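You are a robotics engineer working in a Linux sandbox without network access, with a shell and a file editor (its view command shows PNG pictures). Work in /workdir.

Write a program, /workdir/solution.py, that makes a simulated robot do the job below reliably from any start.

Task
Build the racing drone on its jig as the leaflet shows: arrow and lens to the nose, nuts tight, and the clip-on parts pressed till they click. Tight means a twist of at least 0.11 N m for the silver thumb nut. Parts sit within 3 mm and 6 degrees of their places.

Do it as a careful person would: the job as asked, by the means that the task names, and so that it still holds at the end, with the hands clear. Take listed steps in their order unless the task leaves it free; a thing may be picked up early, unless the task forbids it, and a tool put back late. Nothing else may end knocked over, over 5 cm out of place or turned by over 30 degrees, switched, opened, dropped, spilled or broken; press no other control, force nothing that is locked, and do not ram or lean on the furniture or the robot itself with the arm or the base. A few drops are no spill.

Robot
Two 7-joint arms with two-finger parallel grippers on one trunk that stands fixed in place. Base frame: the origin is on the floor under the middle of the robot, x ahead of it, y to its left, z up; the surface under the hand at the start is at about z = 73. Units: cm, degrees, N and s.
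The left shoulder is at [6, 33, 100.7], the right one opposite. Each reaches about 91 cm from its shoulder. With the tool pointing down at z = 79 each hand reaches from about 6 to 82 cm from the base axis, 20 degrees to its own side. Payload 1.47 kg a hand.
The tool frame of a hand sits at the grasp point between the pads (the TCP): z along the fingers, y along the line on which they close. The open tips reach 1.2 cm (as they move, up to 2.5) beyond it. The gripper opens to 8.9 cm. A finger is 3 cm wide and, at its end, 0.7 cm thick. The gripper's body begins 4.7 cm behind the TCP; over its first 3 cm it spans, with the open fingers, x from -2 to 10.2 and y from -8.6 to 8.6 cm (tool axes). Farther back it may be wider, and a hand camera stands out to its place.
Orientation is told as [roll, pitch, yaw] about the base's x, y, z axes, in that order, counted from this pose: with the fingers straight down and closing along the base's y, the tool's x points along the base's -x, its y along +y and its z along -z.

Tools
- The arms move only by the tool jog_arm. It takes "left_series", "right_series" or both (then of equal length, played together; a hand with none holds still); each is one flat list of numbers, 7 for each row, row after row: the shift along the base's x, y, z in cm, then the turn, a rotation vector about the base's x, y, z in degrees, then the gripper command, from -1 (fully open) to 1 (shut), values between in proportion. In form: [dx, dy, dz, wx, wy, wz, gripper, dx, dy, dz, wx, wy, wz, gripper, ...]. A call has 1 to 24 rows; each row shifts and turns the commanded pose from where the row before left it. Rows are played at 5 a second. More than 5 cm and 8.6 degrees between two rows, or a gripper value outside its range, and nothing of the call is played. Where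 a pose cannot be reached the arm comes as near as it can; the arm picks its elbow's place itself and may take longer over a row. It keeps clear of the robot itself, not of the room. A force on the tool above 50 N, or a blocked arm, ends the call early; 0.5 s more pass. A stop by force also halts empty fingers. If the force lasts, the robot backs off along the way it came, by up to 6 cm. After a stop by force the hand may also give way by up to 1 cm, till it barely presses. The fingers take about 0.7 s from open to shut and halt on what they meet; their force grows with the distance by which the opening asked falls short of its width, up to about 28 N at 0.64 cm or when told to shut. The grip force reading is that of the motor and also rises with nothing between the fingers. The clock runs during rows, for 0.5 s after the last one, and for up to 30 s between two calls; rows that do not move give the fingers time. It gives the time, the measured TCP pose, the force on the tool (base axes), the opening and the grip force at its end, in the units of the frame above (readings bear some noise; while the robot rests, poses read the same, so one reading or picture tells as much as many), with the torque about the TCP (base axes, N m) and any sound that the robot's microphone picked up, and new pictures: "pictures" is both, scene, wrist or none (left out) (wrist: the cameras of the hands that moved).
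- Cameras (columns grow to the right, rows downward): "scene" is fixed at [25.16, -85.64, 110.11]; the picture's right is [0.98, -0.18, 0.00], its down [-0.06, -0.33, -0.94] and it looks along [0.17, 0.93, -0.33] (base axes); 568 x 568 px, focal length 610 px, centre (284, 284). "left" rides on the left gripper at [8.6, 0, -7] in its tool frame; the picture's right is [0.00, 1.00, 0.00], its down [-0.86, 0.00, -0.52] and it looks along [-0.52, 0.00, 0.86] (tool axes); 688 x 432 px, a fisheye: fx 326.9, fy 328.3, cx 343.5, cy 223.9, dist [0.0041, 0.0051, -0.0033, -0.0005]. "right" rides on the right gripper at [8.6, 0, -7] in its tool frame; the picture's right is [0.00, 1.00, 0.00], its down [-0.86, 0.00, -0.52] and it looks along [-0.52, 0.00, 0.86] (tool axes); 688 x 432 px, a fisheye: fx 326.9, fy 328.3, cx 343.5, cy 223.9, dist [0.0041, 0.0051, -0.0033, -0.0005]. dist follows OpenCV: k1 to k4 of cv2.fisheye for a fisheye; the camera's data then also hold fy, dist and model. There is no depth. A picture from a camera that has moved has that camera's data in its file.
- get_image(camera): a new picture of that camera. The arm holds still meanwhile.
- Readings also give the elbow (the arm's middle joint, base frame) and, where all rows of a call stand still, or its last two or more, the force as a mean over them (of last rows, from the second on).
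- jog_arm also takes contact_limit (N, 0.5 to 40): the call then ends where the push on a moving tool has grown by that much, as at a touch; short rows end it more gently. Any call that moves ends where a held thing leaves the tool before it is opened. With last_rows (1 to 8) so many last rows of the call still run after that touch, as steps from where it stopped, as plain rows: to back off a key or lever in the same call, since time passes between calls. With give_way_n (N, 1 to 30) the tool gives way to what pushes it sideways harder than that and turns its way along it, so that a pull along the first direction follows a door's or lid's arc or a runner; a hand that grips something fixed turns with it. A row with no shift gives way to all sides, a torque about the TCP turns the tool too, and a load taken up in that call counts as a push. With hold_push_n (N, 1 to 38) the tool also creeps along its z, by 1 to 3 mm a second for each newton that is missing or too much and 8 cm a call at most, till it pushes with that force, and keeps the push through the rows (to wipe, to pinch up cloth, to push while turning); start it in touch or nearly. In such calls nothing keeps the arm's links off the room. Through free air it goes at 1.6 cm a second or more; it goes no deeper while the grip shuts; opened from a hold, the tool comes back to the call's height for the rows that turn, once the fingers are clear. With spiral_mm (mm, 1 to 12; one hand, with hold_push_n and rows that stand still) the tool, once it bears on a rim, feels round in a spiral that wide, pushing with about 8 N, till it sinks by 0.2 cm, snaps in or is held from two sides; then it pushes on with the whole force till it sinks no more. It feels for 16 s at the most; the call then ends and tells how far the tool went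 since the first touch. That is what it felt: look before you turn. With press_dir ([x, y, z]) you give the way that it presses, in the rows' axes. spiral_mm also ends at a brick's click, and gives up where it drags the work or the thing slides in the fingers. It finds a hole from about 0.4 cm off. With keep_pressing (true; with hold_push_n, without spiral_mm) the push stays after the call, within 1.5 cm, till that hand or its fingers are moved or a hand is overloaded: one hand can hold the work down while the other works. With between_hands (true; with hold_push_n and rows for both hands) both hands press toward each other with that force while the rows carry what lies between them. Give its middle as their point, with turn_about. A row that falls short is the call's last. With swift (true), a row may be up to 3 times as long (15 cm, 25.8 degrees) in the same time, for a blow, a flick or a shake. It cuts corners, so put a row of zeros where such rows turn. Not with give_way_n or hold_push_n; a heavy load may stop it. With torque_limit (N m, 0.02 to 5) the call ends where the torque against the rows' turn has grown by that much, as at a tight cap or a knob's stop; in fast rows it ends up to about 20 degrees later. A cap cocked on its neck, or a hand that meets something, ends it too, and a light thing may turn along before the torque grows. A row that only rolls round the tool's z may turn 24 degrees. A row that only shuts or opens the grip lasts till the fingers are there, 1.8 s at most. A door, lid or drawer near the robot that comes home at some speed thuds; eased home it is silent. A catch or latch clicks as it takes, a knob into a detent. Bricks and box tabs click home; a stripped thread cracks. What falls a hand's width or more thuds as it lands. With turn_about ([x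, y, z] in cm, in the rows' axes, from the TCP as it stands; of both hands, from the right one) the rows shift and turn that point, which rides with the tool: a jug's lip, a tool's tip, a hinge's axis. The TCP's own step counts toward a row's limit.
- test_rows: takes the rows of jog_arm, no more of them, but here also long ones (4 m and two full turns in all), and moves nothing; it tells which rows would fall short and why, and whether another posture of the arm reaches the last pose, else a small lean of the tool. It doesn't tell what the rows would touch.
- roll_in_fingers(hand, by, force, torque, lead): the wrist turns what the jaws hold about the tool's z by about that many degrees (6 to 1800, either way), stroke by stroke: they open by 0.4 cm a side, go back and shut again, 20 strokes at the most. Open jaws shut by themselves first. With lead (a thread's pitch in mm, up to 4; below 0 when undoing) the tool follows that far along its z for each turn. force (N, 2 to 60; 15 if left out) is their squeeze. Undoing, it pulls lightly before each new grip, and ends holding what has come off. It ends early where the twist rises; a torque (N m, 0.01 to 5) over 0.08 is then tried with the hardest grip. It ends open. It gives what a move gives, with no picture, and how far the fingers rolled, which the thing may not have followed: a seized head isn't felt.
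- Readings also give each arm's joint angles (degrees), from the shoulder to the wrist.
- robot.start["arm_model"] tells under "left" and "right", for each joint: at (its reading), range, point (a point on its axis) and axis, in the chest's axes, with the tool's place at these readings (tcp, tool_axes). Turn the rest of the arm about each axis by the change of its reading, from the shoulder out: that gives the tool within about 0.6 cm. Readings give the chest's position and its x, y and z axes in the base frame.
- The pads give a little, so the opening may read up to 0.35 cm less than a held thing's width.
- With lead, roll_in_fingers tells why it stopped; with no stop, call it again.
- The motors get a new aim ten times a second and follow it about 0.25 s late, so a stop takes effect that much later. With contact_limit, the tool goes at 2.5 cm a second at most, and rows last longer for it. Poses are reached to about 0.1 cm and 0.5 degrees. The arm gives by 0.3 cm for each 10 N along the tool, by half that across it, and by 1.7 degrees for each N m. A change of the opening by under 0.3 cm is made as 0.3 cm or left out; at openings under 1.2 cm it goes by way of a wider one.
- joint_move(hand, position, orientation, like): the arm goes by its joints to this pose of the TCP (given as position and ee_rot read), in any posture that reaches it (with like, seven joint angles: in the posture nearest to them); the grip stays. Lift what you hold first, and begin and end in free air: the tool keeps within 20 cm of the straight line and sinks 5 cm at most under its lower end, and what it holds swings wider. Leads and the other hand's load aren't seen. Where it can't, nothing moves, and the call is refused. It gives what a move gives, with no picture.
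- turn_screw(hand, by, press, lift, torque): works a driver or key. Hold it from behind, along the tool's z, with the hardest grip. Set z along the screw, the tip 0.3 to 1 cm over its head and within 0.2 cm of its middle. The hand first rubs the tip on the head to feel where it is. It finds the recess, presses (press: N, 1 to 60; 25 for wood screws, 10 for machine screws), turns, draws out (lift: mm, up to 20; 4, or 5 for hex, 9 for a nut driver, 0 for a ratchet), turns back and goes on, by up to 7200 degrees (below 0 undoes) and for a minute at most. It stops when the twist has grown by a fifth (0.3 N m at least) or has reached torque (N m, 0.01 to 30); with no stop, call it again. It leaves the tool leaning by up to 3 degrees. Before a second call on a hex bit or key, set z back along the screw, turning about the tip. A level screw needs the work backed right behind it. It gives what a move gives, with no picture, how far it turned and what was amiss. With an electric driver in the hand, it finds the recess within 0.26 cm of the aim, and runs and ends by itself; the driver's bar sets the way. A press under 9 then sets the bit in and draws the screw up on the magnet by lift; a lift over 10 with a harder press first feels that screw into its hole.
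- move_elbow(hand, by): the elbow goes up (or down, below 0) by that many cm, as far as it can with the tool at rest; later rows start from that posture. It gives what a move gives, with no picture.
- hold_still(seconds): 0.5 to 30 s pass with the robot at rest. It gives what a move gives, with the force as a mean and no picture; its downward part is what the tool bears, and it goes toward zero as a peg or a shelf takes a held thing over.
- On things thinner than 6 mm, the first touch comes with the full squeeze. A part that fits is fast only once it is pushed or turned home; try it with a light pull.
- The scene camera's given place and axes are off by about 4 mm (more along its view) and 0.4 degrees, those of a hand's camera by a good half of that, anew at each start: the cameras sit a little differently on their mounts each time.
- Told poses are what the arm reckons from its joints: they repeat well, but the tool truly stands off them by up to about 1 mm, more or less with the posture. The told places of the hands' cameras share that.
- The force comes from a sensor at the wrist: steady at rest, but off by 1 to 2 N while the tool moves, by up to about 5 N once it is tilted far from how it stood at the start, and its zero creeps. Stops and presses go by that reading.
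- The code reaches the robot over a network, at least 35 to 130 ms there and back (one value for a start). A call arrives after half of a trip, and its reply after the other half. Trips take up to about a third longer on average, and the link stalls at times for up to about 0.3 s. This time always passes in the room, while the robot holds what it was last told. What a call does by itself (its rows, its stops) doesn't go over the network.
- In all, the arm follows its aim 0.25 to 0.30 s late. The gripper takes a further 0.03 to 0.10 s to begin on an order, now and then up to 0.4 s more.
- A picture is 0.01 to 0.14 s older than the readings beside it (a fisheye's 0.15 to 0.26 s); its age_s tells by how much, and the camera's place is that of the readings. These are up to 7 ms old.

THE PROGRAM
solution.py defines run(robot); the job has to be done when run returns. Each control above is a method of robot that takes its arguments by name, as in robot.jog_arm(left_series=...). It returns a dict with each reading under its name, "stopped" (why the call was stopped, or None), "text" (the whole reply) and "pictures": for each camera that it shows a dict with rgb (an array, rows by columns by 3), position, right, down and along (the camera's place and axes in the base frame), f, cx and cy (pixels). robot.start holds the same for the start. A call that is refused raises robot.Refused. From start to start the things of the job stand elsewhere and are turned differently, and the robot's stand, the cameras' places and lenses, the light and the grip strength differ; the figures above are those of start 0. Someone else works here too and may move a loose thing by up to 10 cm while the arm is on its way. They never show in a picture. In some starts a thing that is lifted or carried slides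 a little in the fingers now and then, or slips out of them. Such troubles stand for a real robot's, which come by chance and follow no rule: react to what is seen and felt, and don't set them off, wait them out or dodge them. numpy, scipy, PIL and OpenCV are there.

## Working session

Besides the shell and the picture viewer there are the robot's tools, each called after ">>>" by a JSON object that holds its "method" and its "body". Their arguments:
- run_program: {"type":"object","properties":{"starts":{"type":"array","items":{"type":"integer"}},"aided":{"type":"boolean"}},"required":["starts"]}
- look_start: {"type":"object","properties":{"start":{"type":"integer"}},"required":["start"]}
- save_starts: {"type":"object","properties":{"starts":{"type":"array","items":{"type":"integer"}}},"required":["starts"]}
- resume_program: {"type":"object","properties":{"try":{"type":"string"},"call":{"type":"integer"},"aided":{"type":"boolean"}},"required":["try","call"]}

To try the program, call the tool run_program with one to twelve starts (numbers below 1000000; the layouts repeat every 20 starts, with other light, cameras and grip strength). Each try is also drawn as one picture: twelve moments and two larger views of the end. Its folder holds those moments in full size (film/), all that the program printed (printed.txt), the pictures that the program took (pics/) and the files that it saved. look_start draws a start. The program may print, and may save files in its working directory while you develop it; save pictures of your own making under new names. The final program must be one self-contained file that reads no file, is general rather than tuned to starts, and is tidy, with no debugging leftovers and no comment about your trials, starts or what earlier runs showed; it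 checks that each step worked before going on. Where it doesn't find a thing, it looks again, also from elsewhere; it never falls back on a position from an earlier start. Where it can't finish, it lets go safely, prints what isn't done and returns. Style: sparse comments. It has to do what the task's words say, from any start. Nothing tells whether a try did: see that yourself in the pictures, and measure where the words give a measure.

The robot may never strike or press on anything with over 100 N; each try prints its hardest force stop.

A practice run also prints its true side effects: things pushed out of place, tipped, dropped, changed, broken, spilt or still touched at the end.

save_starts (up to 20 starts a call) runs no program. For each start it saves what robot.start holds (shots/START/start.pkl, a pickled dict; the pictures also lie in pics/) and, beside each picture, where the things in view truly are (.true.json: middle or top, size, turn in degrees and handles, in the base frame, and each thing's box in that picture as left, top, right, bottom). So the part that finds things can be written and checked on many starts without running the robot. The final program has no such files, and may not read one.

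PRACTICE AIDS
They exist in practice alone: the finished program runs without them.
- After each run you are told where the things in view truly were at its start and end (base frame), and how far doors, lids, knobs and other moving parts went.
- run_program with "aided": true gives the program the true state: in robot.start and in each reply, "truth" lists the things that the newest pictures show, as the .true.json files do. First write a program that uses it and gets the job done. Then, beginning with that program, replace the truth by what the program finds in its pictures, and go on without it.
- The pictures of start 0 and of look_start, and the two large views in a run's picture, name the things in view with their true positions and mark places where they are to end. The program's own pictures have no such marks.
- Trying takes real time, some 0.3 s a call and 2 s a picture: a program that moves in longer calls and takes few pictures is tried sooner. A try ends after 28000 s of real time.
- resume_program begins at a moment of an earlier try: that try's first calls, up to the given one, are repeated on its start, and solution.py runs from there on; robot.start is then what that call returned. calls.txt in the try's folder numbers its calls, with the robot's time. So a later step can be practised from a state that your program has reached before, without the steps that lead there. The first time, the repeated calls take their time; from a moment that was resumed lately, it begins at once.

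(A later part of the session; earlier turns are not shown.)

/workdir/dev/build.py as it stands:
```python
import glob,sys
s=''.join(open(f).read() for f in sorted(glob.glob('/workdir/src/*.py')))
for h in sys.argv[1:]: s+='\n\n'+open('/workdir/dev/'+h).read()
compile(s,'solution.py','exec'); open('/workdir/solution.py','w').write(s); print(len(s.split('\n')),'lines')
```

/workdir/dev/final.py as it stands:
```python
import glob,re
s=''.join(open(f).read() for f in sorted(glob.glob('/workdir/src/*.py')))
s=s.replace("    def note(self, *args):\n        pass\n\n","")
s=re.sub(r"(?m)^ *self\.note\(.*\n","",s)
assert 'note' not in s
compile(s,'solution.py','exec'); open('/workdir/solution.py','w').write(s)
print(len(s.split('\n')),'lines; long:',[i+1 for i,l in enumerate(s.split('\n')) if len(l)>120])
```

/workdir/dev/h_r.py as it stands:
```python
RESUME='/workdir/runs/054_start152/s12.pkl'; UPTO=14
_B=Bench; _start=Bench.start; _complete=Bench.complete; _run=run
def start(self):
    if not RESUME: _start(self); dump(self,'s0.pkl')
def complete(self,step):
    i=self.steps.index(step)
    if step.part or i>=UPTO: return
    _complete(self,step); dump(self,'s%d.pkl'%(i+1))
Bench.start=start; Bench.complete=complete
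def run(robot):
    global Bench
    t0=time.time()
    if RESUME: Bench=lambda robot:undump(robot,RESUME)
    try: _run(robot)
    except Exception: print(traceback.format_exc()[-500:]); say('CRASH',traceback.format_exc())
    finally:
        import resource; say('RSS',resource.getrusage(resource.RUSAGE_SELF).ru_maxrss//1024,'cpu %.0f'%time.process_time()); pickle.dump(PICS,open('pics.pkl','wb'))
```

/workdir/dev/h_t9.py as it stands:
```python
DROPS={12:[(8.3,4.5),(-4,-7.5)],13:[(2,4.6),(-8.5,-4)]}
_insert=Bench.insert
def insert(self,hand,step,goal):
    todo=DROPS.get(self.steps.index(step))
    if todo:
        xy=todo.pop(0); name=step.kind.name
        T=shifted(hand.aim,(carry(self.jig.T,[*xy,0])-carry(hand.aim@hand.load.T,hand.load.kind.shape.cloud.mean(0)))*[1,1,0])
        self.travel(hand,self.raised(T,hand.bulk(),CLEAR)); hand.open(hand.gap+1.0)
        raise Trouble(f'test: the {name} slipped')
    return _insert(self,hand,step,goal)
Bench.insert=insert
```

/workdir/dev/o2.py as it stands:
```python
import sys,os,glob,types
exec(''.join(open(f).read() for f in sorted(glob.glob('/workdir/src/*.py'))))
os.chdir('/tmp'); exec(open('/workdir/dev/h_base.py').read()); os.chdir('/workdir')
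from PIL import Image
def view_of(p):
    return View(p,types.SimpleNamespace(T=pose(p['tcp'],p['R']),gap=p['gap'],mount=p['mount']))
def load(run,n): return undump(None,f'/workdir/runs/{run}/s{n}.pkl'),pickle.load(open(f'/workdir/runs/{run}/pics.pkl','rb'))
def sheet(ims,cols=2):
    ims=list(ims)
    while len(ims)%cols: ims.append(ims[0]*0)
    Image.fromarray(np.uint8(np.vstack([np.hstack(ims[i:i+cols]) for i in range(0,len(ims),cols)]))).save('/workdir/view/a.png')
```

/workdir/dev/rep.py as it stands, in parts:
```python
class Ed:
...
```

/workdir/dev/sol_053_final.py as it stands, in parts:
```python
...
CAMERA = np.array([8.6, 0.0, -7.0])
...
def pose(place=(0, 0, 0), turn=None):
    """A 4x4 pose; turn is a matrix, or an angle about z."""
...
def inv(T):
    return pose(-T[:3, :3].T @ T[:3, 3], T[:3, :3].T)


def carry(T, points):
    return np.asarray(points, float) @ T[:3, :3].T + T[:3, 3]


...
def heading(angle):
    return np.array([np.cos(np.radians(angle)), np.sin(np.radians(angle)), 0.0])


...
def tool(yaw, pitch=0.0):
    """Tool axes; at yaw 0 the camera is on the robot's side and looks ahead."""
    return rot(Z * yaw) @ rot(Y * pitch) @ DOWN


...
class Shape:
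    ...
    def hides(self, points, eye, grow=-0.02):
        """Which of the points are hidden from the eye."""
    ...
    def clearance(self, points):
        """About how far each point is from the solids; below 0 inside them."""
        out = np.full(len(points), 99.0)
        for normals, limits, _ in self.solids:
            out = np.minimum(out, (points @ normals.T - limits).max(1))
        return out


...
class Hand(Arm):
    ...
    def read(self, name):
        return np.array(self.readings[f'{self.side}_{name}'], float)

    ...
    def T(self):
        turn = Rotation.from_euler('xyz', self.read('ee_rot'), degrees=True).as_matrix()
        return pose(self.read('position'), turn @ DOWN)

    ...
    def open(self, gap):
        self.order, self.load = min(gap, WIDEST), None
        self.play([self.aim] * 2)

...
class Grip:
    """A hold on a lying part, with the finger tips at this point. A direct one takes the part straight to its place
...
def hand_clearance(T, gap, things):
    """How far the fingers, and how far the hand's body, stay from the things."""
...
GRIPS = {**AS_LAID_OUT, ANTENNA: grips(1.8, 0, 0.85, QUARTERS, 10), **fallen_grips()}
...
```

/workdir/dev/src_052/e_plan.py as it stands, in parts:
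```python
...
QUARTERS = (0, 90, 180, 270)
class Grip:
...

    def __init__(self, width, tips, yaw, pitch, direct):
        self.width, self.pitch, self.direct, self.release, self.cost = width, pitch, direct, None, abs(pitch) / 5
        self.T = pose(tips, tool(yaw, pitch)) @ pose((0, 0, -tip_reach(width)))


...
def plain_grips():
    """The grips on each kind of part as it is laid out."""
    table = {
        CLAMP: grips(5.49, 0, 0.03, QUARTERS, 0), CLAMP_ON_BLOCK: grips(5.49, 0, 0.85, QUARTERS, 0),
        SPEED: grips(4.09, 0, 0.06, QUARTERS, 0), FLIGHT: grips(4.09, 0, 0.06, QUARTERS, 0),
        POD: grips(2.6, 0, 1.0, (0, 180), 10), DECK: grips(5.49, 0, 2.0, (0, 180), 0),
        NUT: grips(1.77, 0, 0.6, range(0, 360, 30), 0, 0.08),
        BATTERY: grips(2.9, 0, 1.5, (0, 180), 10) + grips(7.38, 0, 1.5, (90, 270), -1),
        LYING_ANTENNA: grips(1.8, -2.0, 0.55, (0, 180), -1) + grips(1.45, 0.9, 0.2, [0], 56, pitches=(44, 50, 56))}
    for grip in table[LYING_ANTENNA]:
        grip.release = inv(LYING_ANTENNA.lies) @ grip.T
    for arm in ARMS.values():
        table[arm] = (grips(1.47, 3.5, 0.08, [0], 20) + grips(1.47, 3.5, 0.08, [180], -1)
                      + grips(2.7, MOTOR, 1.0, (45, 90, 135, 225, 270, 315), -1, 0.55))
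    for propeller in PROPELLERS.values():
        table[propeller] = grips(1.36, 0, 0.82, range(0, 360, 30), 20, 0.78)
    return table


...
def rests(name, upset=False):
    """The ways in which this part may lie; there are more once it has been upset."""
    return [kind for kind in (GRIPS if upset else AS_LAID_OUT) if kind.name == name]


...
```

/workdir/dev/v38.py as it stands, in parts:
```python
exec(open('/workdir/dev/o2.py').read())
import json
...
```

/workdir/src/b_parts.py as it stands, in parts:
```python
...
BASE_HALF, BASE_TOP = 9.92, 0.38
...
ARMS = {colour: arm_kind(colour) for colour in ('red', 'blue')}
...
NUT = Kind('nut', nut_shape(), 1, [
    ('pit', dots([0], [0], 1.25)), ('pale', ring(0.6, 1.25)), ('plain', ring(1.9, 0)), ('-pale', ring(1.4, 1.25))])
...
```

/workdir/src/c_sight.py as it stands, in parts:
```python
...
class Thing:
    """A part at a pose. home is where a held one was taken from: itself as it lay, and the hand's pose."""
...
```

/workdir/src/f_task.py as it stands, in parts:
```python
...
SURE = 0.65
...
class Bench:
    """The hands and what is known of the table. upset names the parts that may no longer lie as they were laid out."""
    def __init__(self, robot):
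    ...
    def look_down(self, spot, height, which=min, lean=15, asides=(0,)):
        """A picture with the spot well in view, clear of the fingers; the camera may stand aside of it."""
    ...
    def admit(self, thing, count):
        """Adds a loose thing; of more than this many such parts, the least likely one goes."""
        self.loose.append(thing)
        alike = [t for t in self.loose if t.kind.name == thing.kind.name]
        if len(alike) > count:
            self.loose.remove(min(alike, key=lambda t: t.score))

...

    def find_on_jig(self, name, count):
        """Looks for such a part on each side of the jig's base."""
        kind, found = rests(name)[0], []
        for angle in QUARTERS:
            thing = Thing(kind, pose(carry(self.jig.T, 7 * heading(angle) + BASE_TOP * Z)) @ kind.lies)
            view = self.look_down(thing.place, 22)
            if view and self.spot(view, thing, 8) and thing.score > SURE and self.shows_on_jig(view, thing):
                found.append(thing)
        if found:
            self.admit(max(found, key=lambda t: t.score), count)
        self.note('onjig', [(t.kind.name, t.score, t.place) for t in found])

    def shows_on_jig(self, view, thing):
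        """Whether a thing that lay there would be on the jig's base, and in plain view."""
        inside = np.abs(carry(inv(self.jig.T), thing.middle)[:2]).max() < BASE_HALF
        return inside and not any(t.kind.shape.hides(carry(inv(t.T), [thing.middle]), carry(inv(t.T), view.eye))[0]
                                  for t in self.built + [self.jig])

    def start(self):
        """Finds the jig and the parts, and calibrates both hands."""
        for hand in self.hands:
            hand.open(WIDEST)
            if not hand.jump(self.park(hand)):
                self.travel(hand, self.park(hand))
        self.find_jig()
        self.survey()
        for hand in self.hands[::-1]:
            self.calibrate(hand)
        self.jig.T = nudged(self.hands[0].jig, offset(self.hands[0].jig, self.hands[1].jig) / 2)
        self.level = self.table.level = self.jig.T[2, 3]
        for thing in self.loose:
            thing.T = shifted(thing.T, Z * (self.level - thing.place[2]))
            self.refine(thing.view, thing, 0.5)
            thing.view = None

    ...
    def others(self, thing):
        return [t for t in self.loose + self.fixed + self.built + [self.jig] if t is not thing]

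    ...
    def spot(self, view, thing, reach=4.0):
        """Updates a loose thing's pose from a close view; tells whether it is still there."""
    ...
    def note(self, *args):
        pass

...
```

```bash
cd /workdir; grep -E "^# (onjig|TROUBLE|step|survey|fetch|STATE|CRASH)" runs/058_start152/log.txt | cut -c1-200 | head -40
```

```text
# step nut right 0
# TROUBLE test: the nut slipped
# survey 7 of 7 28
# onjig [('nut', 0.8692939541337852, array([35.05, -1.59, 73.41]))]
# step nut right 0
# TROUBLE test: the nut slipped
# survey 6 of 7 28
# onjig [('nut', 0.8084557483269567, array([35.03, -1.57, 73.41])), ('nut', 0.7393910233205688, array([47.46, 10.55, 73.41])), ('nut', 0.8089587704033527, array([47.44, 10.59, 73.41]))]
# fetch nut left 10 [78.91 48.89 73.03] [52.4  33.42 73.03] True
# TROUBLE no nut is within reach
# survey 6 of 7 28
# onjig [('nut', 0.8431996355343853, array([35.02, -1.53, 73.41])), ('nut', 0.8144701240016838, array([47.41, 10.62, 73.41]))]
# fetch nut left 10 [77.9  48.49 73.03] [52.4  33.42 73.03] True
# TROUBLE the fingers met something
# survey 6 of 7 28
# onjig [('nut', 0.8425982186917886, array([35.1 , -1.61, 73.41])), ('nut', 0.7155724274465826, array([47.32, 10.59, 73.41]))]
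# fetch nut left 20 [78.25 50.41 73.03] [52.4  33.6  73.03] True
# fetch nut left 10 [77.51 50.98 73.03] [52.4  33.42 73.03] True
# TROUBLE the fingers met something
# survey 5 of 7 28
# onjig [('nut', 0.9235230315551286, array([35.08, -1.54, 73.41])), ('nut', 0.7168690817600564, array([47.47, 10.42, 73.41])), ('nut', 0.838473427521913, array([47.46, 10.53, 73.41]))]
# TROUBLE no nut is within reach
# survey 6 of 7 28
# onjig [('nut', 0.8964455204781777, array([35.05, -1.56, 73.41])), ('nut', 0.6849686139059757, array([47.54, 10.56, 73.41])), ('nut', 0.733020801920949, array([47.37, 10.6 , 73.41]))]
# fetch nut left 10 [77.73 48.83 73.03] [52.4  33.42 73.03] True
# TROUBLE the fingers met something
# survey 5 of 7 28
# onjig [('nut', 0.9412640533220986, array([35.09, -1.53, 73.41])), ('nut', 0.8397971409848655, array([47.39, 10.61, 73.41]))]
# TROUBLE no nut is within reach
# survey 5 of 7 28
# onjig [('nut', 0.8670406813916762, array([35.06, -1.58, 73.41])), ('nut', 0.826402500841693, array([47.46, 10.52, 73.41]))]
# TROUBLE no nut is within reach
# survey 5 of 7 28
# onjig [('nut', 0.8256446200382783, array([35.02, -1.54, 73.41])), ('nut', 0.8221690802960461, array([47.39, 10.63, 73.41]))]
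# TROUBLE no nut is within reach
```

```bash
cd /workdir; cat > dev/v43.py <<'E'
exec(open('/workdir/dev/o2.py').read())
b,pics=load('054_start152',12); b.loose=[]
things=b.built+[b.jig]
def edge(d,step): return [Grip(1.77,0.6*Z+s*d*heading(y),y,0,False) for y in range(0,180,step) for s in(1,-1)]
sets={'now':[g for g in GRIPS[NUT] if abs(g.pitch)<15],'e1.0/30':edge(1.0,30),'e1.1/15':edge(1.1,15)}
P=[]
for x in np.arange(0.5,9.6,1.0):
  for y in np.arange(0.5,9.6,1.0):
    t=Thing(NUT,b.jig.T@pose((x,y,BASE_TOP+.02)))
    if min(o.kind.shape.clearance(carry(inv(o.T),t.cloud)).min() for o in things)>-0.02: P.append((x,y,t))
P.append((8.4,4.6,Thing(NUT,b.jig.T@pose((8.4,4.6,BASE_TOP)))))
for n,gs in sets.items():
  for extra in (1.0,0.6):
    ok=[any(hand_clearance(t.T@g.T,g.width+extra,things)[0]>0.1 for g in gs) for x,y,t in P]
    print(n,extra,sum(ok),'of',len(P),ok[-1],[(float(x),float(y)) for (x,y,t),o in zip(P,ok) if not o] if 'e1.1' in n else '')
E
time python dev/v43.py
```

```text
now 1.0 23 of 55 False 
now 0.6 23 of 55 False 
e1.0/30 1.0 31 of 55 False 
e1.0/30 0.6 32 of 55 False 
e1.1/15 1.0 36 of 55 False [(1.5, 4.5), (2.5, 4.5), (2.5, 5.5), (3.5, 4.5), (3.5, 5.5), (4.5, 4.5), (4.5, 5.5), (4.5, 6.5), (5.5, 4.5), (5.5, 6.5), (5.5, 7.5), (6.5, 4.5), (6.5, 5.5), (6.5, 6.5), (7.5, 4.5), (7.5, 5.5), (8.5, 3.5), (8.5, 4.5), (8.4, 4.6)]
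e1.1/15 0.6 39 of 55 False [(1.5, 4.5), (2.5, 4.5), (3.5, 4.5), (3.5, 5.5), (4.5, 4.5), (4.5, 5.5), (4.5, 6.5), (5.5, 4.5), (5.5, 5.5), (5.5, 6.5), (5.5, 7.5), (6.5, 4.5), (6.5, 5.5), (7.5, 4.5), (7.5, 5.5), (8.4, 4.6)]
real	0m42.835s
user	0m42.422s
sys	0m0.214s
```

```bash
cd /workdir; cat > dev/v44.py <<'E'
exec(open('/workdir/dev/o2.py').read())
b,pics=load('054_start152',12); b.loose=[]
things=b.built[:4]+b.built[7:10]+[b.jig]
for xy in ((8.4,4.6),(8.3,4.5),(7.5,4.5)):
    T=b.jig.T@pose((*xy,BASE_TOP)); R=[]
    for yaw,pitch,d,z in product(range(0,180,15),(0,20,-20,32,-32),(0,1.1,-1.1),(0.6,0.95)):
        R_=tool(yaw,pitch); g=Grip(1.77,z*Z+d*R_[:,0],yaw,pitch,False)
        R.append((round(hand_clearance(T@g.T,2.37,things)[0],2),yaw,pitch,d,z))
    print(xy,sorted(R)[::-1][:4])
E
time python dev/v44.py
```

```text
(8.4, 4.6) [(np.float64(0.16), 165, -20, 1.1, 0.6), (np.float64(0.13), 165, -20, 1.1, 0.95), (np.float64(0.13), 105, 32, 1.1, 0.95), (np.float64(0.12), 165, -32, 1.1, 0.6)]
(8.3, 4.5) [(np.float64(0.13), 105, 32, 1.1, 0.95), (np.float64(0.1), 165, 0, 1.1, 0.95), (np.float64(0.1), 165, -20, 1.1, 0.95), (np.float64(0.1), 120, 20, 1.1, 0.95)]
(7.5, 4.5) [(np.float64(-0.03), 165, -20, 1.1, 0.95), (np.float64(-0.09), 150, 0, 1.1, 0.95), (np.float64(-0.09), 150, 0, 1.1, 0.6), (np.float64(-0.09), 150, -20, 1.1, 0.95)]
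real	0m11.609s
user	0m11.536s
sys	0m0.153s
```

```bash
cd /workdir; python - <<'E'
exec(open('/workdir/dev/rep.py').read())
r=Ed('f_task.py')
a=r.s.index("    def find_on_jig"); b=r.s.index("    def start(self)")
r(r.s[a:b],'''    def find_on_jig(self, name, count):
        """Looks for such a part on each side of the jig's base."""
        kind = rests(name)[0]
        for angle in QUARTERS:
            thing = Thing(kind, pose(carry(self.jig.T, 7 * heading(angle) + BASE_TOP * Z)) @ kind.lies)
            view = self.look_down(thing.place, 22)
            if view and self.spot(view, thing, 8) and thing.score > SURE and self.shows_on_jig(view, thing):
                if all(t.kind.shape.clearance(carry(inv(t.T), thing.cloud)).min() > -0.15 for t in self.others(None)):
                    self.note('onjig', thing.kind.name, thing.score, thing.place)
                    self.admit(thing, count)

    def shows_on_jig(self, view, thing):
        """Whether the thing's middle is over the jig's base, and in plain view."""
        inside = np.abs(carry(inv(self.jig.T), thing.middle)[:2]).max() < BASE_HALF
        return inside and not any(t.kind.shape.hides(carry(inv(t.T), [thing.middle]), carry(inv(t.T), view.eye))[0]
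                                  for t in self.others(thing) if t not in self.loose)

''')
r('''for t in self.others(thing) if t not in self.loose)''','''for t in self.built + [self.jig])''')
r('''                if all(t.kind.shape.clearance(carry(inv(t.T), thing.cloud)).min() > -0.15 for t in self.others(None)):
''','''                points = np.vstack([thing.cloud, thing.middle])
                if all(t.kind.shape.clearance(carry(inv(t.T), points)).min() > -0.2 for t in self.others(None)):
''')
r=Ed('e_plan.py')
r('''    for arm in ARMS.values():
        table[arm] = (grips''','''    for yaw in range(0, 360, 15):
        # In a tight place, the edges of the fingers may still get at a nut.
        table[NUT].append(Grip(1.77, 1.1 * heading(yaw) + 0.6 * Z, yaw, 0, False))
        table[NUT][-1].cost = 8
    for arm in ARMS.values():
        table[arm] = (grips''')
r('''    for yaw in range(0, 360, 15):
        # In a tight place, the edges of the fingers may still get at a nut.
        table[NUT].append(Grip(1.77, 1.1 * heading(yaw) + 0.6 * Z, yaw, 0, False))
        table[NUT][-1].cost = 8
''','''    # In a tight place, the edges of the fingers may still get at a nut.
    table[NUT] += [Grip(1.77, 1.1 * heading(yaw) + 0.6 * Z, yaw, 0, False, 12) for yaw in range(0, 360, 15)]
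''')
r('''    def __init__(self, width, tips, yaw, pitch, direct):
        self.width, self.pitch, self.direct, self.release, self.cost = width, pitch, direct, None, abs(pitch) / 5
''','''    def __init__(self, width, tips, yaw, pitch, direct, cost=0):
        self.width, self.pitch, self.direct, self.release = width, pitch, direct, None
        self.cost = cost + abs(pitch) / 5
''')
E
cat >> dev/h_t9.py <<'E'
_survey=Bench.survey; N=[0]
def survey(self):
    N[0]+=1
    if N[0]>3: raise SystemError('test over')
    _survey(self)
Bench.survey=survey
E
sed -i 's/^DROPS=.*/DROPS={12:[(1.5,5.4)],13:[(-9,-3.2)]}/' dev/h_t9.py; python dev/build.py h_base.py h_t9.py h_r.py
```

```text
2149 lines
```

>>> {"method": "resume_program", "body": {"try": "054_start152", "call": 383}}

```text
start 152: the program ran to its end; ended at 2212 s after 490 calls; force stops 0; side effects: none; picture: runs/059_start152/film.png
truly, at the start (base frame, cm): red motor arm middle [48.5, 31.0, 74.5], turned -1.0 degrees; blue motor arm middle [24.5, -20.2, 74.5], turned -101.0 degrees; red motor arm middle [29.5, 27.9, 74.5], turned -162.0 degrees; blue motor arm middle [40.6, -17.8, 74.5], turned 178.0 degrees; gold clamp plate middle [52.0, 22.1, 74.3], turned -85.0 degrees; green speed board middle [45.1, 53.6, 73.4], turned 160.0 degrees; purple flight board middle [27.9, 7.8, 73.4], turned 92.0 degrees; drone top deck middle [54.1, -44.8, 74.7], turned 67.0 degrees; orange camera pod middle [25.4, 16.8, 74.3], turned 75.0 degrees; green antenna mount middle [59.8, 1.4, 73.9], turned -150.0 degrees; silver thumb nut middle [49.2, -32.6, 73.6], turned 98.0 degrees; silver thumb nut middle [55.2, -0.7, 73.6], turned 89.0 degrees; silver thumb nut middle [51.2, -15.5, 73.6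], turned -48.0 degrees; silver thumb nut middle [50.1, -7.9, 73.6], turned -98.0 degrees; yellow clip-in battery middle [58.5, 12.2, 74.6], turned 168.0 degrees; red quick-release propeller middle [37.7, 41.9, 73.8], turned -8.0 degrees
truly, at the end (base frame, cm): red motor arm middle [38.4, 7.9, 76.3], turned 137.0 degrees; blue motor arm middle [48.3, 8.1, 76.2], turned 47.0 degrees; red motor arm middle [48.5, -1.9, 76.3], turned -45.0 degrees; blue motor arm middle [38.6, -2.0, 76.2], turned -134.0 degrees; gold clamp plate middle [43.5, 3.0, 75.4], turned -90.0 degrees; green speed board middle [43.5, 3.0, 76.0], turned 90.0 degrees; purple flight board middle [43.5, 3.0, 76.8], turned -90.0 degrees; drone top deck middle [43.5, 3.0, 77.3], turned 90.0 degrees; orange camera pod middle [37.2, 3.0, 76.1], turned -89.0 degrees; green antenna mount middle [49.3, 3.1, 77.7], turned 1.0 degrees; silver thumb nut middle [46.2, 5.7, 79.3], turned 97.0 degrees; silver thumb nut middle [40.8, 0.3, 79.3], turned 55.0 degrees; silver thumb nut middle [42.0, -2.4, 74.0], turned -22.0 degrees; silver thumb nut middle [46.2, 0.3, 79.3], turned -132.0 degrees; yellow clip-in battery middle [58.5, 12.2, 74.6], turned 168.0 degrees; red quick-release propeller middle [37.7, 41.9, 73.8], turned -8.0 degrees
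test: the nut slipped
the grip on the nut is amiss
the grip on the nut is amiss
the grip on the nut is amiss
n run
    try: _run(robot)
         ~~~~^^^^^^^
  File "solution.py", line 2038, in run
    bench.complete(step)
    ~~~~~~~~~~~~~~^^^^^^
  File "solution.py", line 2139, in complete
    _complete(self,step); dump(self,'s%d.pkl'%(i+1))
    ~~~~~~~~~^^^^^^^^^^^
  File "solution.py", line 2022, in complete
    self.survey()
    ~~~~~~~~~~~^^
  File "solution.py", line 2127, in survey
    if N[0]>3: raise SystemError('test over')
               ^^^^^^^^^^^^^^^^^^^^^^^^^^^^^^
SystemError: test over
```

```bash
cd /workdir; grep -E "^# (onjig|TROUBLE|step|survey|fetch|STATE|CRASH|grip)" runs/059_start152/log.txt | cut -c1-150 | head -40
```

```text
# step nut right 0
# grip gap 1.76 [-0.03  0.02  0.04  0.    0.    0.15]
# TROUBLE test: the nut slipped
# survey 6 of 7 28
# onjig nut 0.8660968821990422 [42.01 -2.36 73.41]
# step nut right 0
# grip gap 1.80 [-0.01 -0.02  0.02 -0.14 -0.04  0.15]
# STATE s13.pkl call 561
# fetch nut right 0 [42.01 -2.36 73.41] [ 46.   -11.2   73.03] False
# grip gap 1.69 [ 0.02  0.02  0.01 -0.   -0.1   0.06]
# TROUBLE the grip on the nut is amiss
# survey 5 of 6 28
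# onjig nut 0.8429041714006915 [41.98 -2.37 73.41]
# fetch nut right 0 [41.98 -2.37 73.41] [ 46.   -11.2   73.03] False
# grip gap 1.69 [-0.04 -0.03 -0.    0.2   0.1  -0.29]
# TROUBLE the grip on the nut is amiss
# survey 6 of 6 28
# onjig nut 0.8520018172048403 [41.99 -2.36 73.41]
# fetch nut left 0 [41.99 -2.36 73.41] [49.2  17.6  73.03] False
# grip gap 1.66 [-0.01  0.03 -0.   -0.1   0.1  -0.09]
# TROUBLE the grip on the nut is amiss
# CRASH Traceback (most recent call last):
```

```bash
cd /workdir; grep -B3 "TROUBLE the grip" runs/059_start152/log.txt | cut -c1-170; python - <<'E'
exec(open('/workdir/dev/o2.py').read())
import re
pics=pickle.load(open('runs/059_start152/pics.pkl','rb'))
L=open('runs/059_start152/log.txt').read().split('\n')
idx=[int(L[i-2].split()[-1]) for i,l in enumerate(L) if 'TROUBLE the grip' in l]
sheet([cv2.resize(np.uint8(pics[i]['rgb'][170:370,243:443]),None,fx=2,fy=2,interpolation=cv2.INTER_CUBIC) for i in idx],3)
E
```

```text
570 pic 57
# load sup 0.22 [-0.11 -0.03 -0.01 -0.    0.09 -0.13] sup 0.16 [-0.45  0.02 -0.36 -0.    0.01  0.08]
571 right jog_arm {'right_series': 2} -> [42.04 -3.6  76.47] [ -0.2   0.  -89.5] F[-0.5 -1.  -0.9] M[ 0.18 -0.11 -0.01] gap 2.77 
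# TROUBLE the grip on the nut is amiss
--
717 pic 107
# load sup 0.02 [-0.03 -0.02 -0.   -0.01  0.02 -0.09] sup 0.21 [-0.79 -0.02 -0.48 -0.01  0.01 -0.1 ]
718 right jog_arm {'right_series': 2} -> [41.98 -3.46 76.5 ] [  0.1  -0.2 -91.1] F[-0.5 -0.8 -0.6] M[ 0.13 -0.12  0.02] gap 2.81 
# TROUBLE the grip on the nut is amiss
--
869 pic 158
# load sup 0.11 [-0.12  0.   -0.01 -0.01  0.03  0.02] sup 0.24 [-0.43  0.06 -0.25 -0.   -0.02  0.28]
870 left jog_arm {'left_series': 2} -> [41.96 -3.58 76.48] [  0.1   0.1 -90. ] F[-0.2 -0.7  0.6] M[ 0.08 -0.01  0.02] gap 2.81 
# TROUBLE the grip on the nut is amissTraceback (most recent call last):
  File "<stdin>", line 5, in <module>
ValueError: invalid literal for int() with base 10: '0.08]'
```

View /workdir/view/a.png

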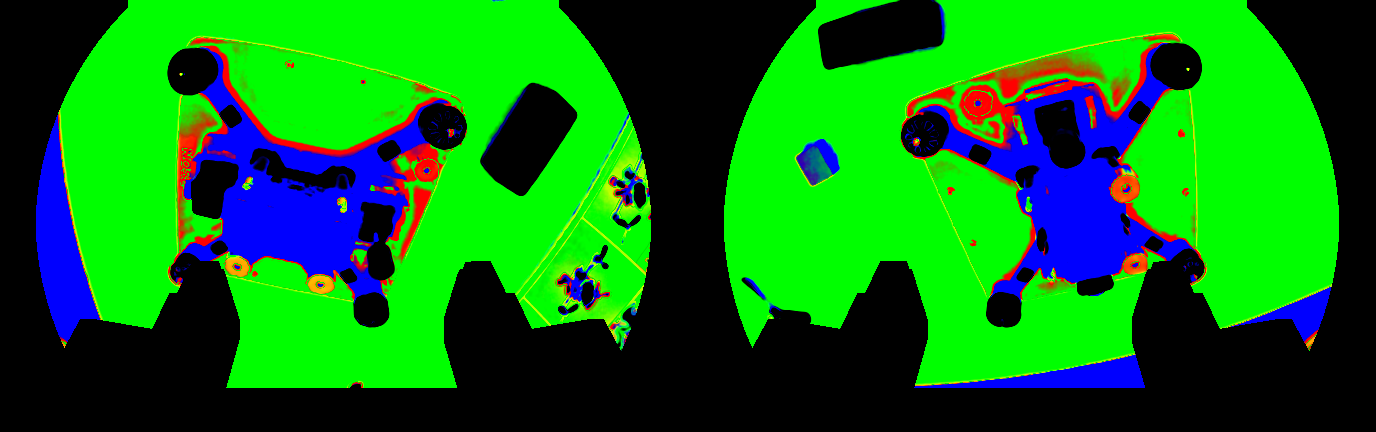

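```bash
cd /workdir; python - <<'E'
exec(open('/workdir/dev/o2.py').read())
pics=pickle.load(open('runs/059_start152/pics.pkl','rb'))
sheet([np.uint8(pics[i]['rgb'][150:390,223:463]) for i in (57,107,158)],3)
E
```

```text
(no output)
```

View /workdir/view/a.png

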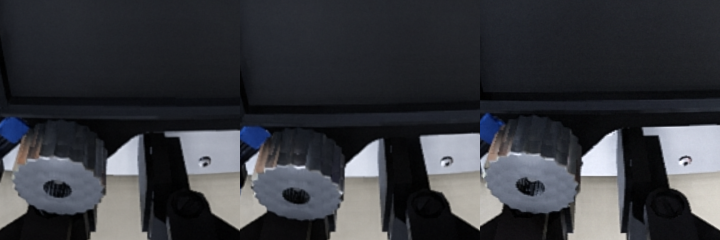

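```bash
cd /workdir; python - <<'E'
exec(open('/workdir/dev/rep.py').read())
r=Ed('e_plan.py')
r('''Grip(1.77, 1.1 * heading(yaw) + 0.6 * Z, yaw''','''Grip(1.77, 0.6 * Z - 1.1 * heading(yaw), yaw''')
r=Ed('f_task.py')
r('''        inside = np.abs(carry(inv(self.jig.T), thing.middle)[:2]).max() < BASE_HALF
        return inside and not any(t.kind.shape.hides(carry(inv(t.T), [thing.middle]), carry(inv(t.T), view.eye))[0]
                                  for t in self.built + [self.jig])
''','''        inside = np.abs(carry(inv(self.jig.T), thing.middle)[:2]).max() < BASE_HALF
        return inside and not self.is_hidden(thing.middle, view.eye)

    def is_hidden(self, point, eye):
        return any(t.kind.shape.hides(carry(inv(t.T), [point]), carry(inv(t.T), eye))[0]
                   for t in self.built + [self.jig])
''')
r('''        room = self.room(hand, thing.lying @ grip.T, grip.width + 1.0, self.others(thing))
        return None if room < 0.1 or tries > 1 else 4 * max(0.8 - room, 0) + tries
''','''        T = thing.lying @ grip.T
        room = self.room(hand, T, grip.width + 1.0, self.others(thing))
        if room < 0.1 or tries > 1:
            return None
        return 4 * max(0.8 - room, 0) + tries + 6 * self.is_hidden(thing.middle, carry(T, CAMERA))
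''')
E
sed -i 's/^DROPS=.*/DROPS={12:[(1.5,5.4)]}/; s/N\[0\]>3/N[0]>2/' dev/h_t9.py; python dev/build.py h_base.py h_t9.py h_r.py
```

```text
2155 lines
```

>>> {"method": "resume_program", "body": {"try": "054_start152", "call": 383}}

```text
start 152: the program ran to its end; ended at 1502 s after 125 calls; force stops 0; side effects: none; picture: runs/060_start152/film.png
truly, at the start (base frame, cm): red motor arm middle [48.5, 31.0, 74.5], turned -1.0 degrees; blue motor arm middle [24.5, -20.2, 74.5], turned -101.0 degrees; red motor arm middle [29.5, 27.9, 74.5], turned -162.0 degrees; blue motor arm middle [40.6, -17.8, 74.5], turned 178.0 degrees; gold clamp plate middle [52.0, 22.1, 74.3], turned -85.0 degrees; green speed board middle [45.1, 53.6, 73.4], turned 160.0 degrees; purple flight board middle [27.9, 7.8, 73.4], turned 92.0 degrees; drone top deck middle [54.1, -44.8, 74.7], turned 67.0 degrees; orange camera pod middle [25.4, 16.8, 74.3], turned 75.0 degrees; green antenna mount middle [59.8, 1.4, 73.9], turned -150.0 degrees; silver thumb nut middle [49.2, -32.6, 73.6], turned 98.0 degrees; silver thumb nut middle [55.2, -0.7, 73.6], turned 89.0 degrees; silver thumb nut middle [51.2, -15.5, 73.6], turned -48.0 degrees; silver thumb nut middle [50.1, -7.9, 73.6], turned -98.0 degrees; yellow clip-in battery middle [58.5, 12.2, 74.6], turned 168.0 degrees; red quick-release propeller middle [37.7, 41.9, 73.8], turned -8.0 degrees
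truly, at the end (base frame, cm): red motor arm middle [38.5, 7.9, 76.2], turned 137.0 degrees; blue motor arm middle [48.4, 8.1, 76.2], turned 47.0 degrees; red motor arm middle [48.5, -1.9, 76.2], turned -45.0 degrees; blue motor arm middle [38.6, -2.0, 76.2], turned -134.0 degrees; gold clamp plate middle [43.5, 3.0, 75.4], turned -90.0 degrees; drone top deck middle [43.6, 3.0, 77.3], turned 90.0 degrees; orange camera pod middle [37.2, 3.0, 76.1], turned -89.0 degrees; green antenna mount middle [49.3, 3.1, 77.7], turned 1.0 degrees; silver thumb nut middle [46.2, 5.7, 79.3], turned 96.0 degrees; silver thumb nut middle [40.8, 0.3, 79.3], turned 55.0 degrees; silver thumb nut middle [40.8, 5.7, 79.3], turned -162.0 degrees; silver thumb nut middle [46.2, 0.3, 79.3], turned -132.0 degrees; yellow clip-in battery middle [58.5, 12.2, 74.6], turned 168.0 degrees; red quick-release propeller middle [37.7, 41.9, 73.8], turned -8.0 degrees; blue quick-release propeller middle [39.6, -40.6, 73.8], turned -103.0 degrees; red quick-release propeller middle [65.7, 43.4, 73.8], turned 66.0 degrees
test: the nut slipped
Not done: battery, blue propeller, red propeller, blue propeller, red propeller
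```

```bash
cd /workdir; grep -E "^# (onjig|TROUBLE|step|survey|fetch|STATE|CRASH|grip|load)" runs/060_start152/log.txt | cut -c1-110 | head -30
```

```text
# step nut right 0
# grip gap 1.76 [-0.05  0.03  0.02  0.05 -0.09 -0.05]
# load sup 0.81 [ 0.02 -0.06  0.01  0.    0.18 -0.07] sup 0.84 [-0.02 -0.05  0.05  0.02  0.16 -0.06]
# TROUBLE test: the nut slipped
# survey 7 of 7 8
# step nut right 0
# step nut right 0
# grip gap 1.76 [-0.02  0.01 -0.03 -0.14 -0.04  0.21]
# load sup 0.91 [-0.04  0.    0.   -0.01  0.23  0.02] sup 0.93 [-0.09  0.    0.05  0.01  0.21  0.03]
# load sup 0.93 [-0.01  0.01  0.    0.01  0.17  0.07] sup 0.94 [ 0.01  0.01 -0.03  0.05  1.43  0.1 ]
# STATE s13.pkl call 438
# fetch nut right -20 [ 34.5  -29.7   73.03] [ 46.23 -17.6   73.03] True
# grip gap 1.80 [ 0.06 -0.03  0.05 -0.    0.1  -0.18]
# load sup 0.88 [-0.08 -0.07 -0.01  0.03 -0.04 -0.15] sup 0.80 [-0.1  -0.04  0.01  0.05 -0.04 -0.09]
# fetch nut right 0 [ 46.23 -17.6   73.03] [ 46.   -17.42  73.03] True
# grip gap 1.69 [-0.02  0.01 -0.01 -0.28  0.2   0.  ]
# load sup 0.88 [-0.13 -0.01 -0.02  0.   -0.11  0.09] sup 0.85 [-0.08 -0.   -0.07  0.01 -0.07  0.04]
# fetch nut right 0 [ 46.   -17.42  73.03] [ 46.   -17.6   73.03] True
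# grip gap 1.69 [-0.02  0.03  0.02  0.04 -0.   -0.18]
# load sup 0.77 [-0.12  0.01 -0.01  0.   -0.   -0.02] sup 0.93 [-0.29  0.01  0.15  0.    0.01  0.01]
# step nut right 0
# grip gap 1.80 [-0.07  0.01 -0.01  0.05 -0.09  0.12]
# load sup 0.82 [-0.01 -0.09  0.   -0.02  0.2  -0.03] sup 0.86 [-0.04 -0.09  0.04 -0.03  0.19 -0.04]
# load sup 0.79 [-0.02  0.01  0.    0.02  0.19  0.  ] sup 0.79 [-0.01  0.02 -0.01  0.06  2.17 -0.06]
# STATE s14.pkl call 502
```

```bash
cd /workdir; sed -i 's/self.travel(hand,self.raised(T,hand.bulk(),CLEAR)); hand.open(hand.gap+1.0)/T=shifted(T,Z*(2.6-self.height(T,hand.bulk()))); self.travel(hand,T); hand.open(hand.gap+0.6)/; s/^DROPS=.*/DROPS={12:[(1.5,5.6)]}/' dev/h_t9.py; python dev/build.py h_base.py h_t9.py h_r.py
```

```text
2155 lines
```

>>> {"method": "resume_program", "body": {"try": "054_start152", "call": 383}}

```text
start 152: the program ran to its end; ended at 1639 s after 188 calls; force stops 0; side effects: none; picture: runs/061_start152/film.png
truly, at the start (base frame, cm): red motor arm middle [48.5, 31.0, 74.5], turned -1.0 degrees; blue motor arm middle [24.5, -20.2, 74.5], turned -101.0 degrees; red motor arm middle [29.5, 27.9, 74.5], turned -162.0 degrees; blue motor arm middle [40.6, -17.8, 74.5], turned 178.0 degrees; gold clamp plate middle [52.0, 22.1, 74.3], turned -85.0 degrees; green speed board middle [45.1, 53.6, 73.4], turned 160.0 degrees; purple flight board middle [27.9, 7.8, 73.4], turned 92.0 degrees; drone top deck middle [54.1, -44.8, 74.7], turned 67.0 degrees; orange camera pod middle [25.4, 16.8, 74.3], turned 75.0 degrees; green antenna mount middle [59.8, 1.4, 73.9], turned -150.0 degrees; silver thumb nut middle [49.2, -32.6, 73.6], turned 98.0 degrees; silver thumb nut middle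 [55.2, -0.7, 73.6], turned 89.0 degrees; silver thumb nut middle [51.2, -15.5, 73.6], turned -48.0 degrees; silver thumb nut middle [50.1, -7.9, 73.6], turned -98.0 degrees; yellow clip-in battery middle [58.5, 12.2, 74.6], turned 168.0 degrees; red quick-release propeller middle [37.7, 41.9, 73.8], turned -8.0 degrees
truly, at the end (base frame, cm): red motor arm middle [38.5, 7.9, 76.2], turned 137.0 degrees; blue motor arm middle [48.4, 8.1, 76.2], turned 47.0 degrees; red motor arm middle [48.5, -1.9, 76.2], turned -45.0 degrees; blue motor arm middle [38.6, -2.0, 76.2], turned -134.0 degrees; gold clamp plate middle [43.5, 3.0, 75.4], turned -90.0 degrees; drone top deck middle [43.6, 3.0, 77.3], turned 90.0 degrees; orange camera pod middle [37.2, 3.0, 76.1], turned -89.0 degrees; green antenna mount middle [49.3, 3.1, 77.7], turned 1.0 degrees; silver thumb nut middle [46.2, 5.7, 79.3], turned 97.0 degrees; silver thumb nut middle [40.8, 0.3, 79.3], turned 55.0 degrees; silver thumb nut middle [40.8, 5.7, 79.3], turned -49.0 degrees; silver thumb nut middle [46.2, 0.3, 79.3], turned -132.0 degrees; yellow clip-in battery middle [58.5, 12.2, 74.6], turned 168.0 degrees; red quick-release propeller middle [37.7, 41.9, 73.8], turned -8.0 degrees; blue quick-release propeller middle [39.6, -40.6, 73.8], turned -103.0 degrees; red quick-release propeller middle [65.7, 43.4, 73.8], turned 66.0 degrees
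test: the nut slipped
Not done: battery, blue propeller, red propeller, blue propeller, red propeller
```

```bash
cd /workdir; grep -E "^# (onjig|TROUBLE|step|survey|fetch|STATE|CRASH|grip|load)" runs/061_start152/log.txt | cut -c1-100 | head -30
```

```text
# step nut right 0
# grip gap 1.76 [ 0.   -0.01 -0.    0.    0.    0.1 ]
# load sup 0.84 [ 0.02 -0.03  0.    0.    0.19 -0.05] sup 0.84 [ 0.   -0.03  0.02 -0.    0.19 -0.05]
# TROUBLE test: the nut slipped
# survey 7 of 7 22
# onjig nut 0.7811165828050342 [41.87 -2.56 73.41]
# step nut right 0
# grip gap 1.80 [-0.03 -0.04  0.03 -0.17  0.1   0.15]
# load sup 0.97 [-0.   -0.02  0.   -0.02  0.26  0.  ] sup 0.92 [-0.1  -0.02  0.1  -0.03  0.22  0.  ]
# load sup 0.90 [-0.01 -0.    0.   -0.02  0.28  0.02] sup 0.93 [ 0.02 -0.   -0.03 -0.02  2.31  0.05]
# STATE s13.pkl call 531
# fetch nut left 0 [41.87 -2.56 73.41] [49.2  17.6  73.03] False
# grip gap 1.76 [-0.01  0.02 -0.04 -0.   -0.1   0.15]
# load sup 0.86 [-0.02 -0.    0.01 -0.    0.21  0.04] sup 0.87 [-0.15 -0.    0.13  0.01  0.15  0.01]
# step nut left 0
# grip gap 1.69 [-0.01  0.01  0.02  0.04  0.14  0.03]
# load sup 0.86 [-0.04  0.01 -0.   -0.01  0.21 -0.  ] sup 0.89 [-0.09  0.01  0.05 -0.04  0.23  0.02]
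# load sup 0.74 [-0.02 -0.01  0.    0.02  0.16 -0.01] sup 0.77 [ 0.01 -0.   -0.03  0.02  1.76 -0.07]
# STATE s14.pkl call 566
```

```bash
cd /workdir; cp -r src dev/src_061; python dev/final.py; cp solution.py dev/sol_062_final.py; python -m pyflakes solution.py 2>&1 | head; diff dev/sol_053_final.py solution.py | grep '^[<>]' | grep -c .
```

```text
2030 lines; long: []
python3.13: No module named pyflakes
94
```

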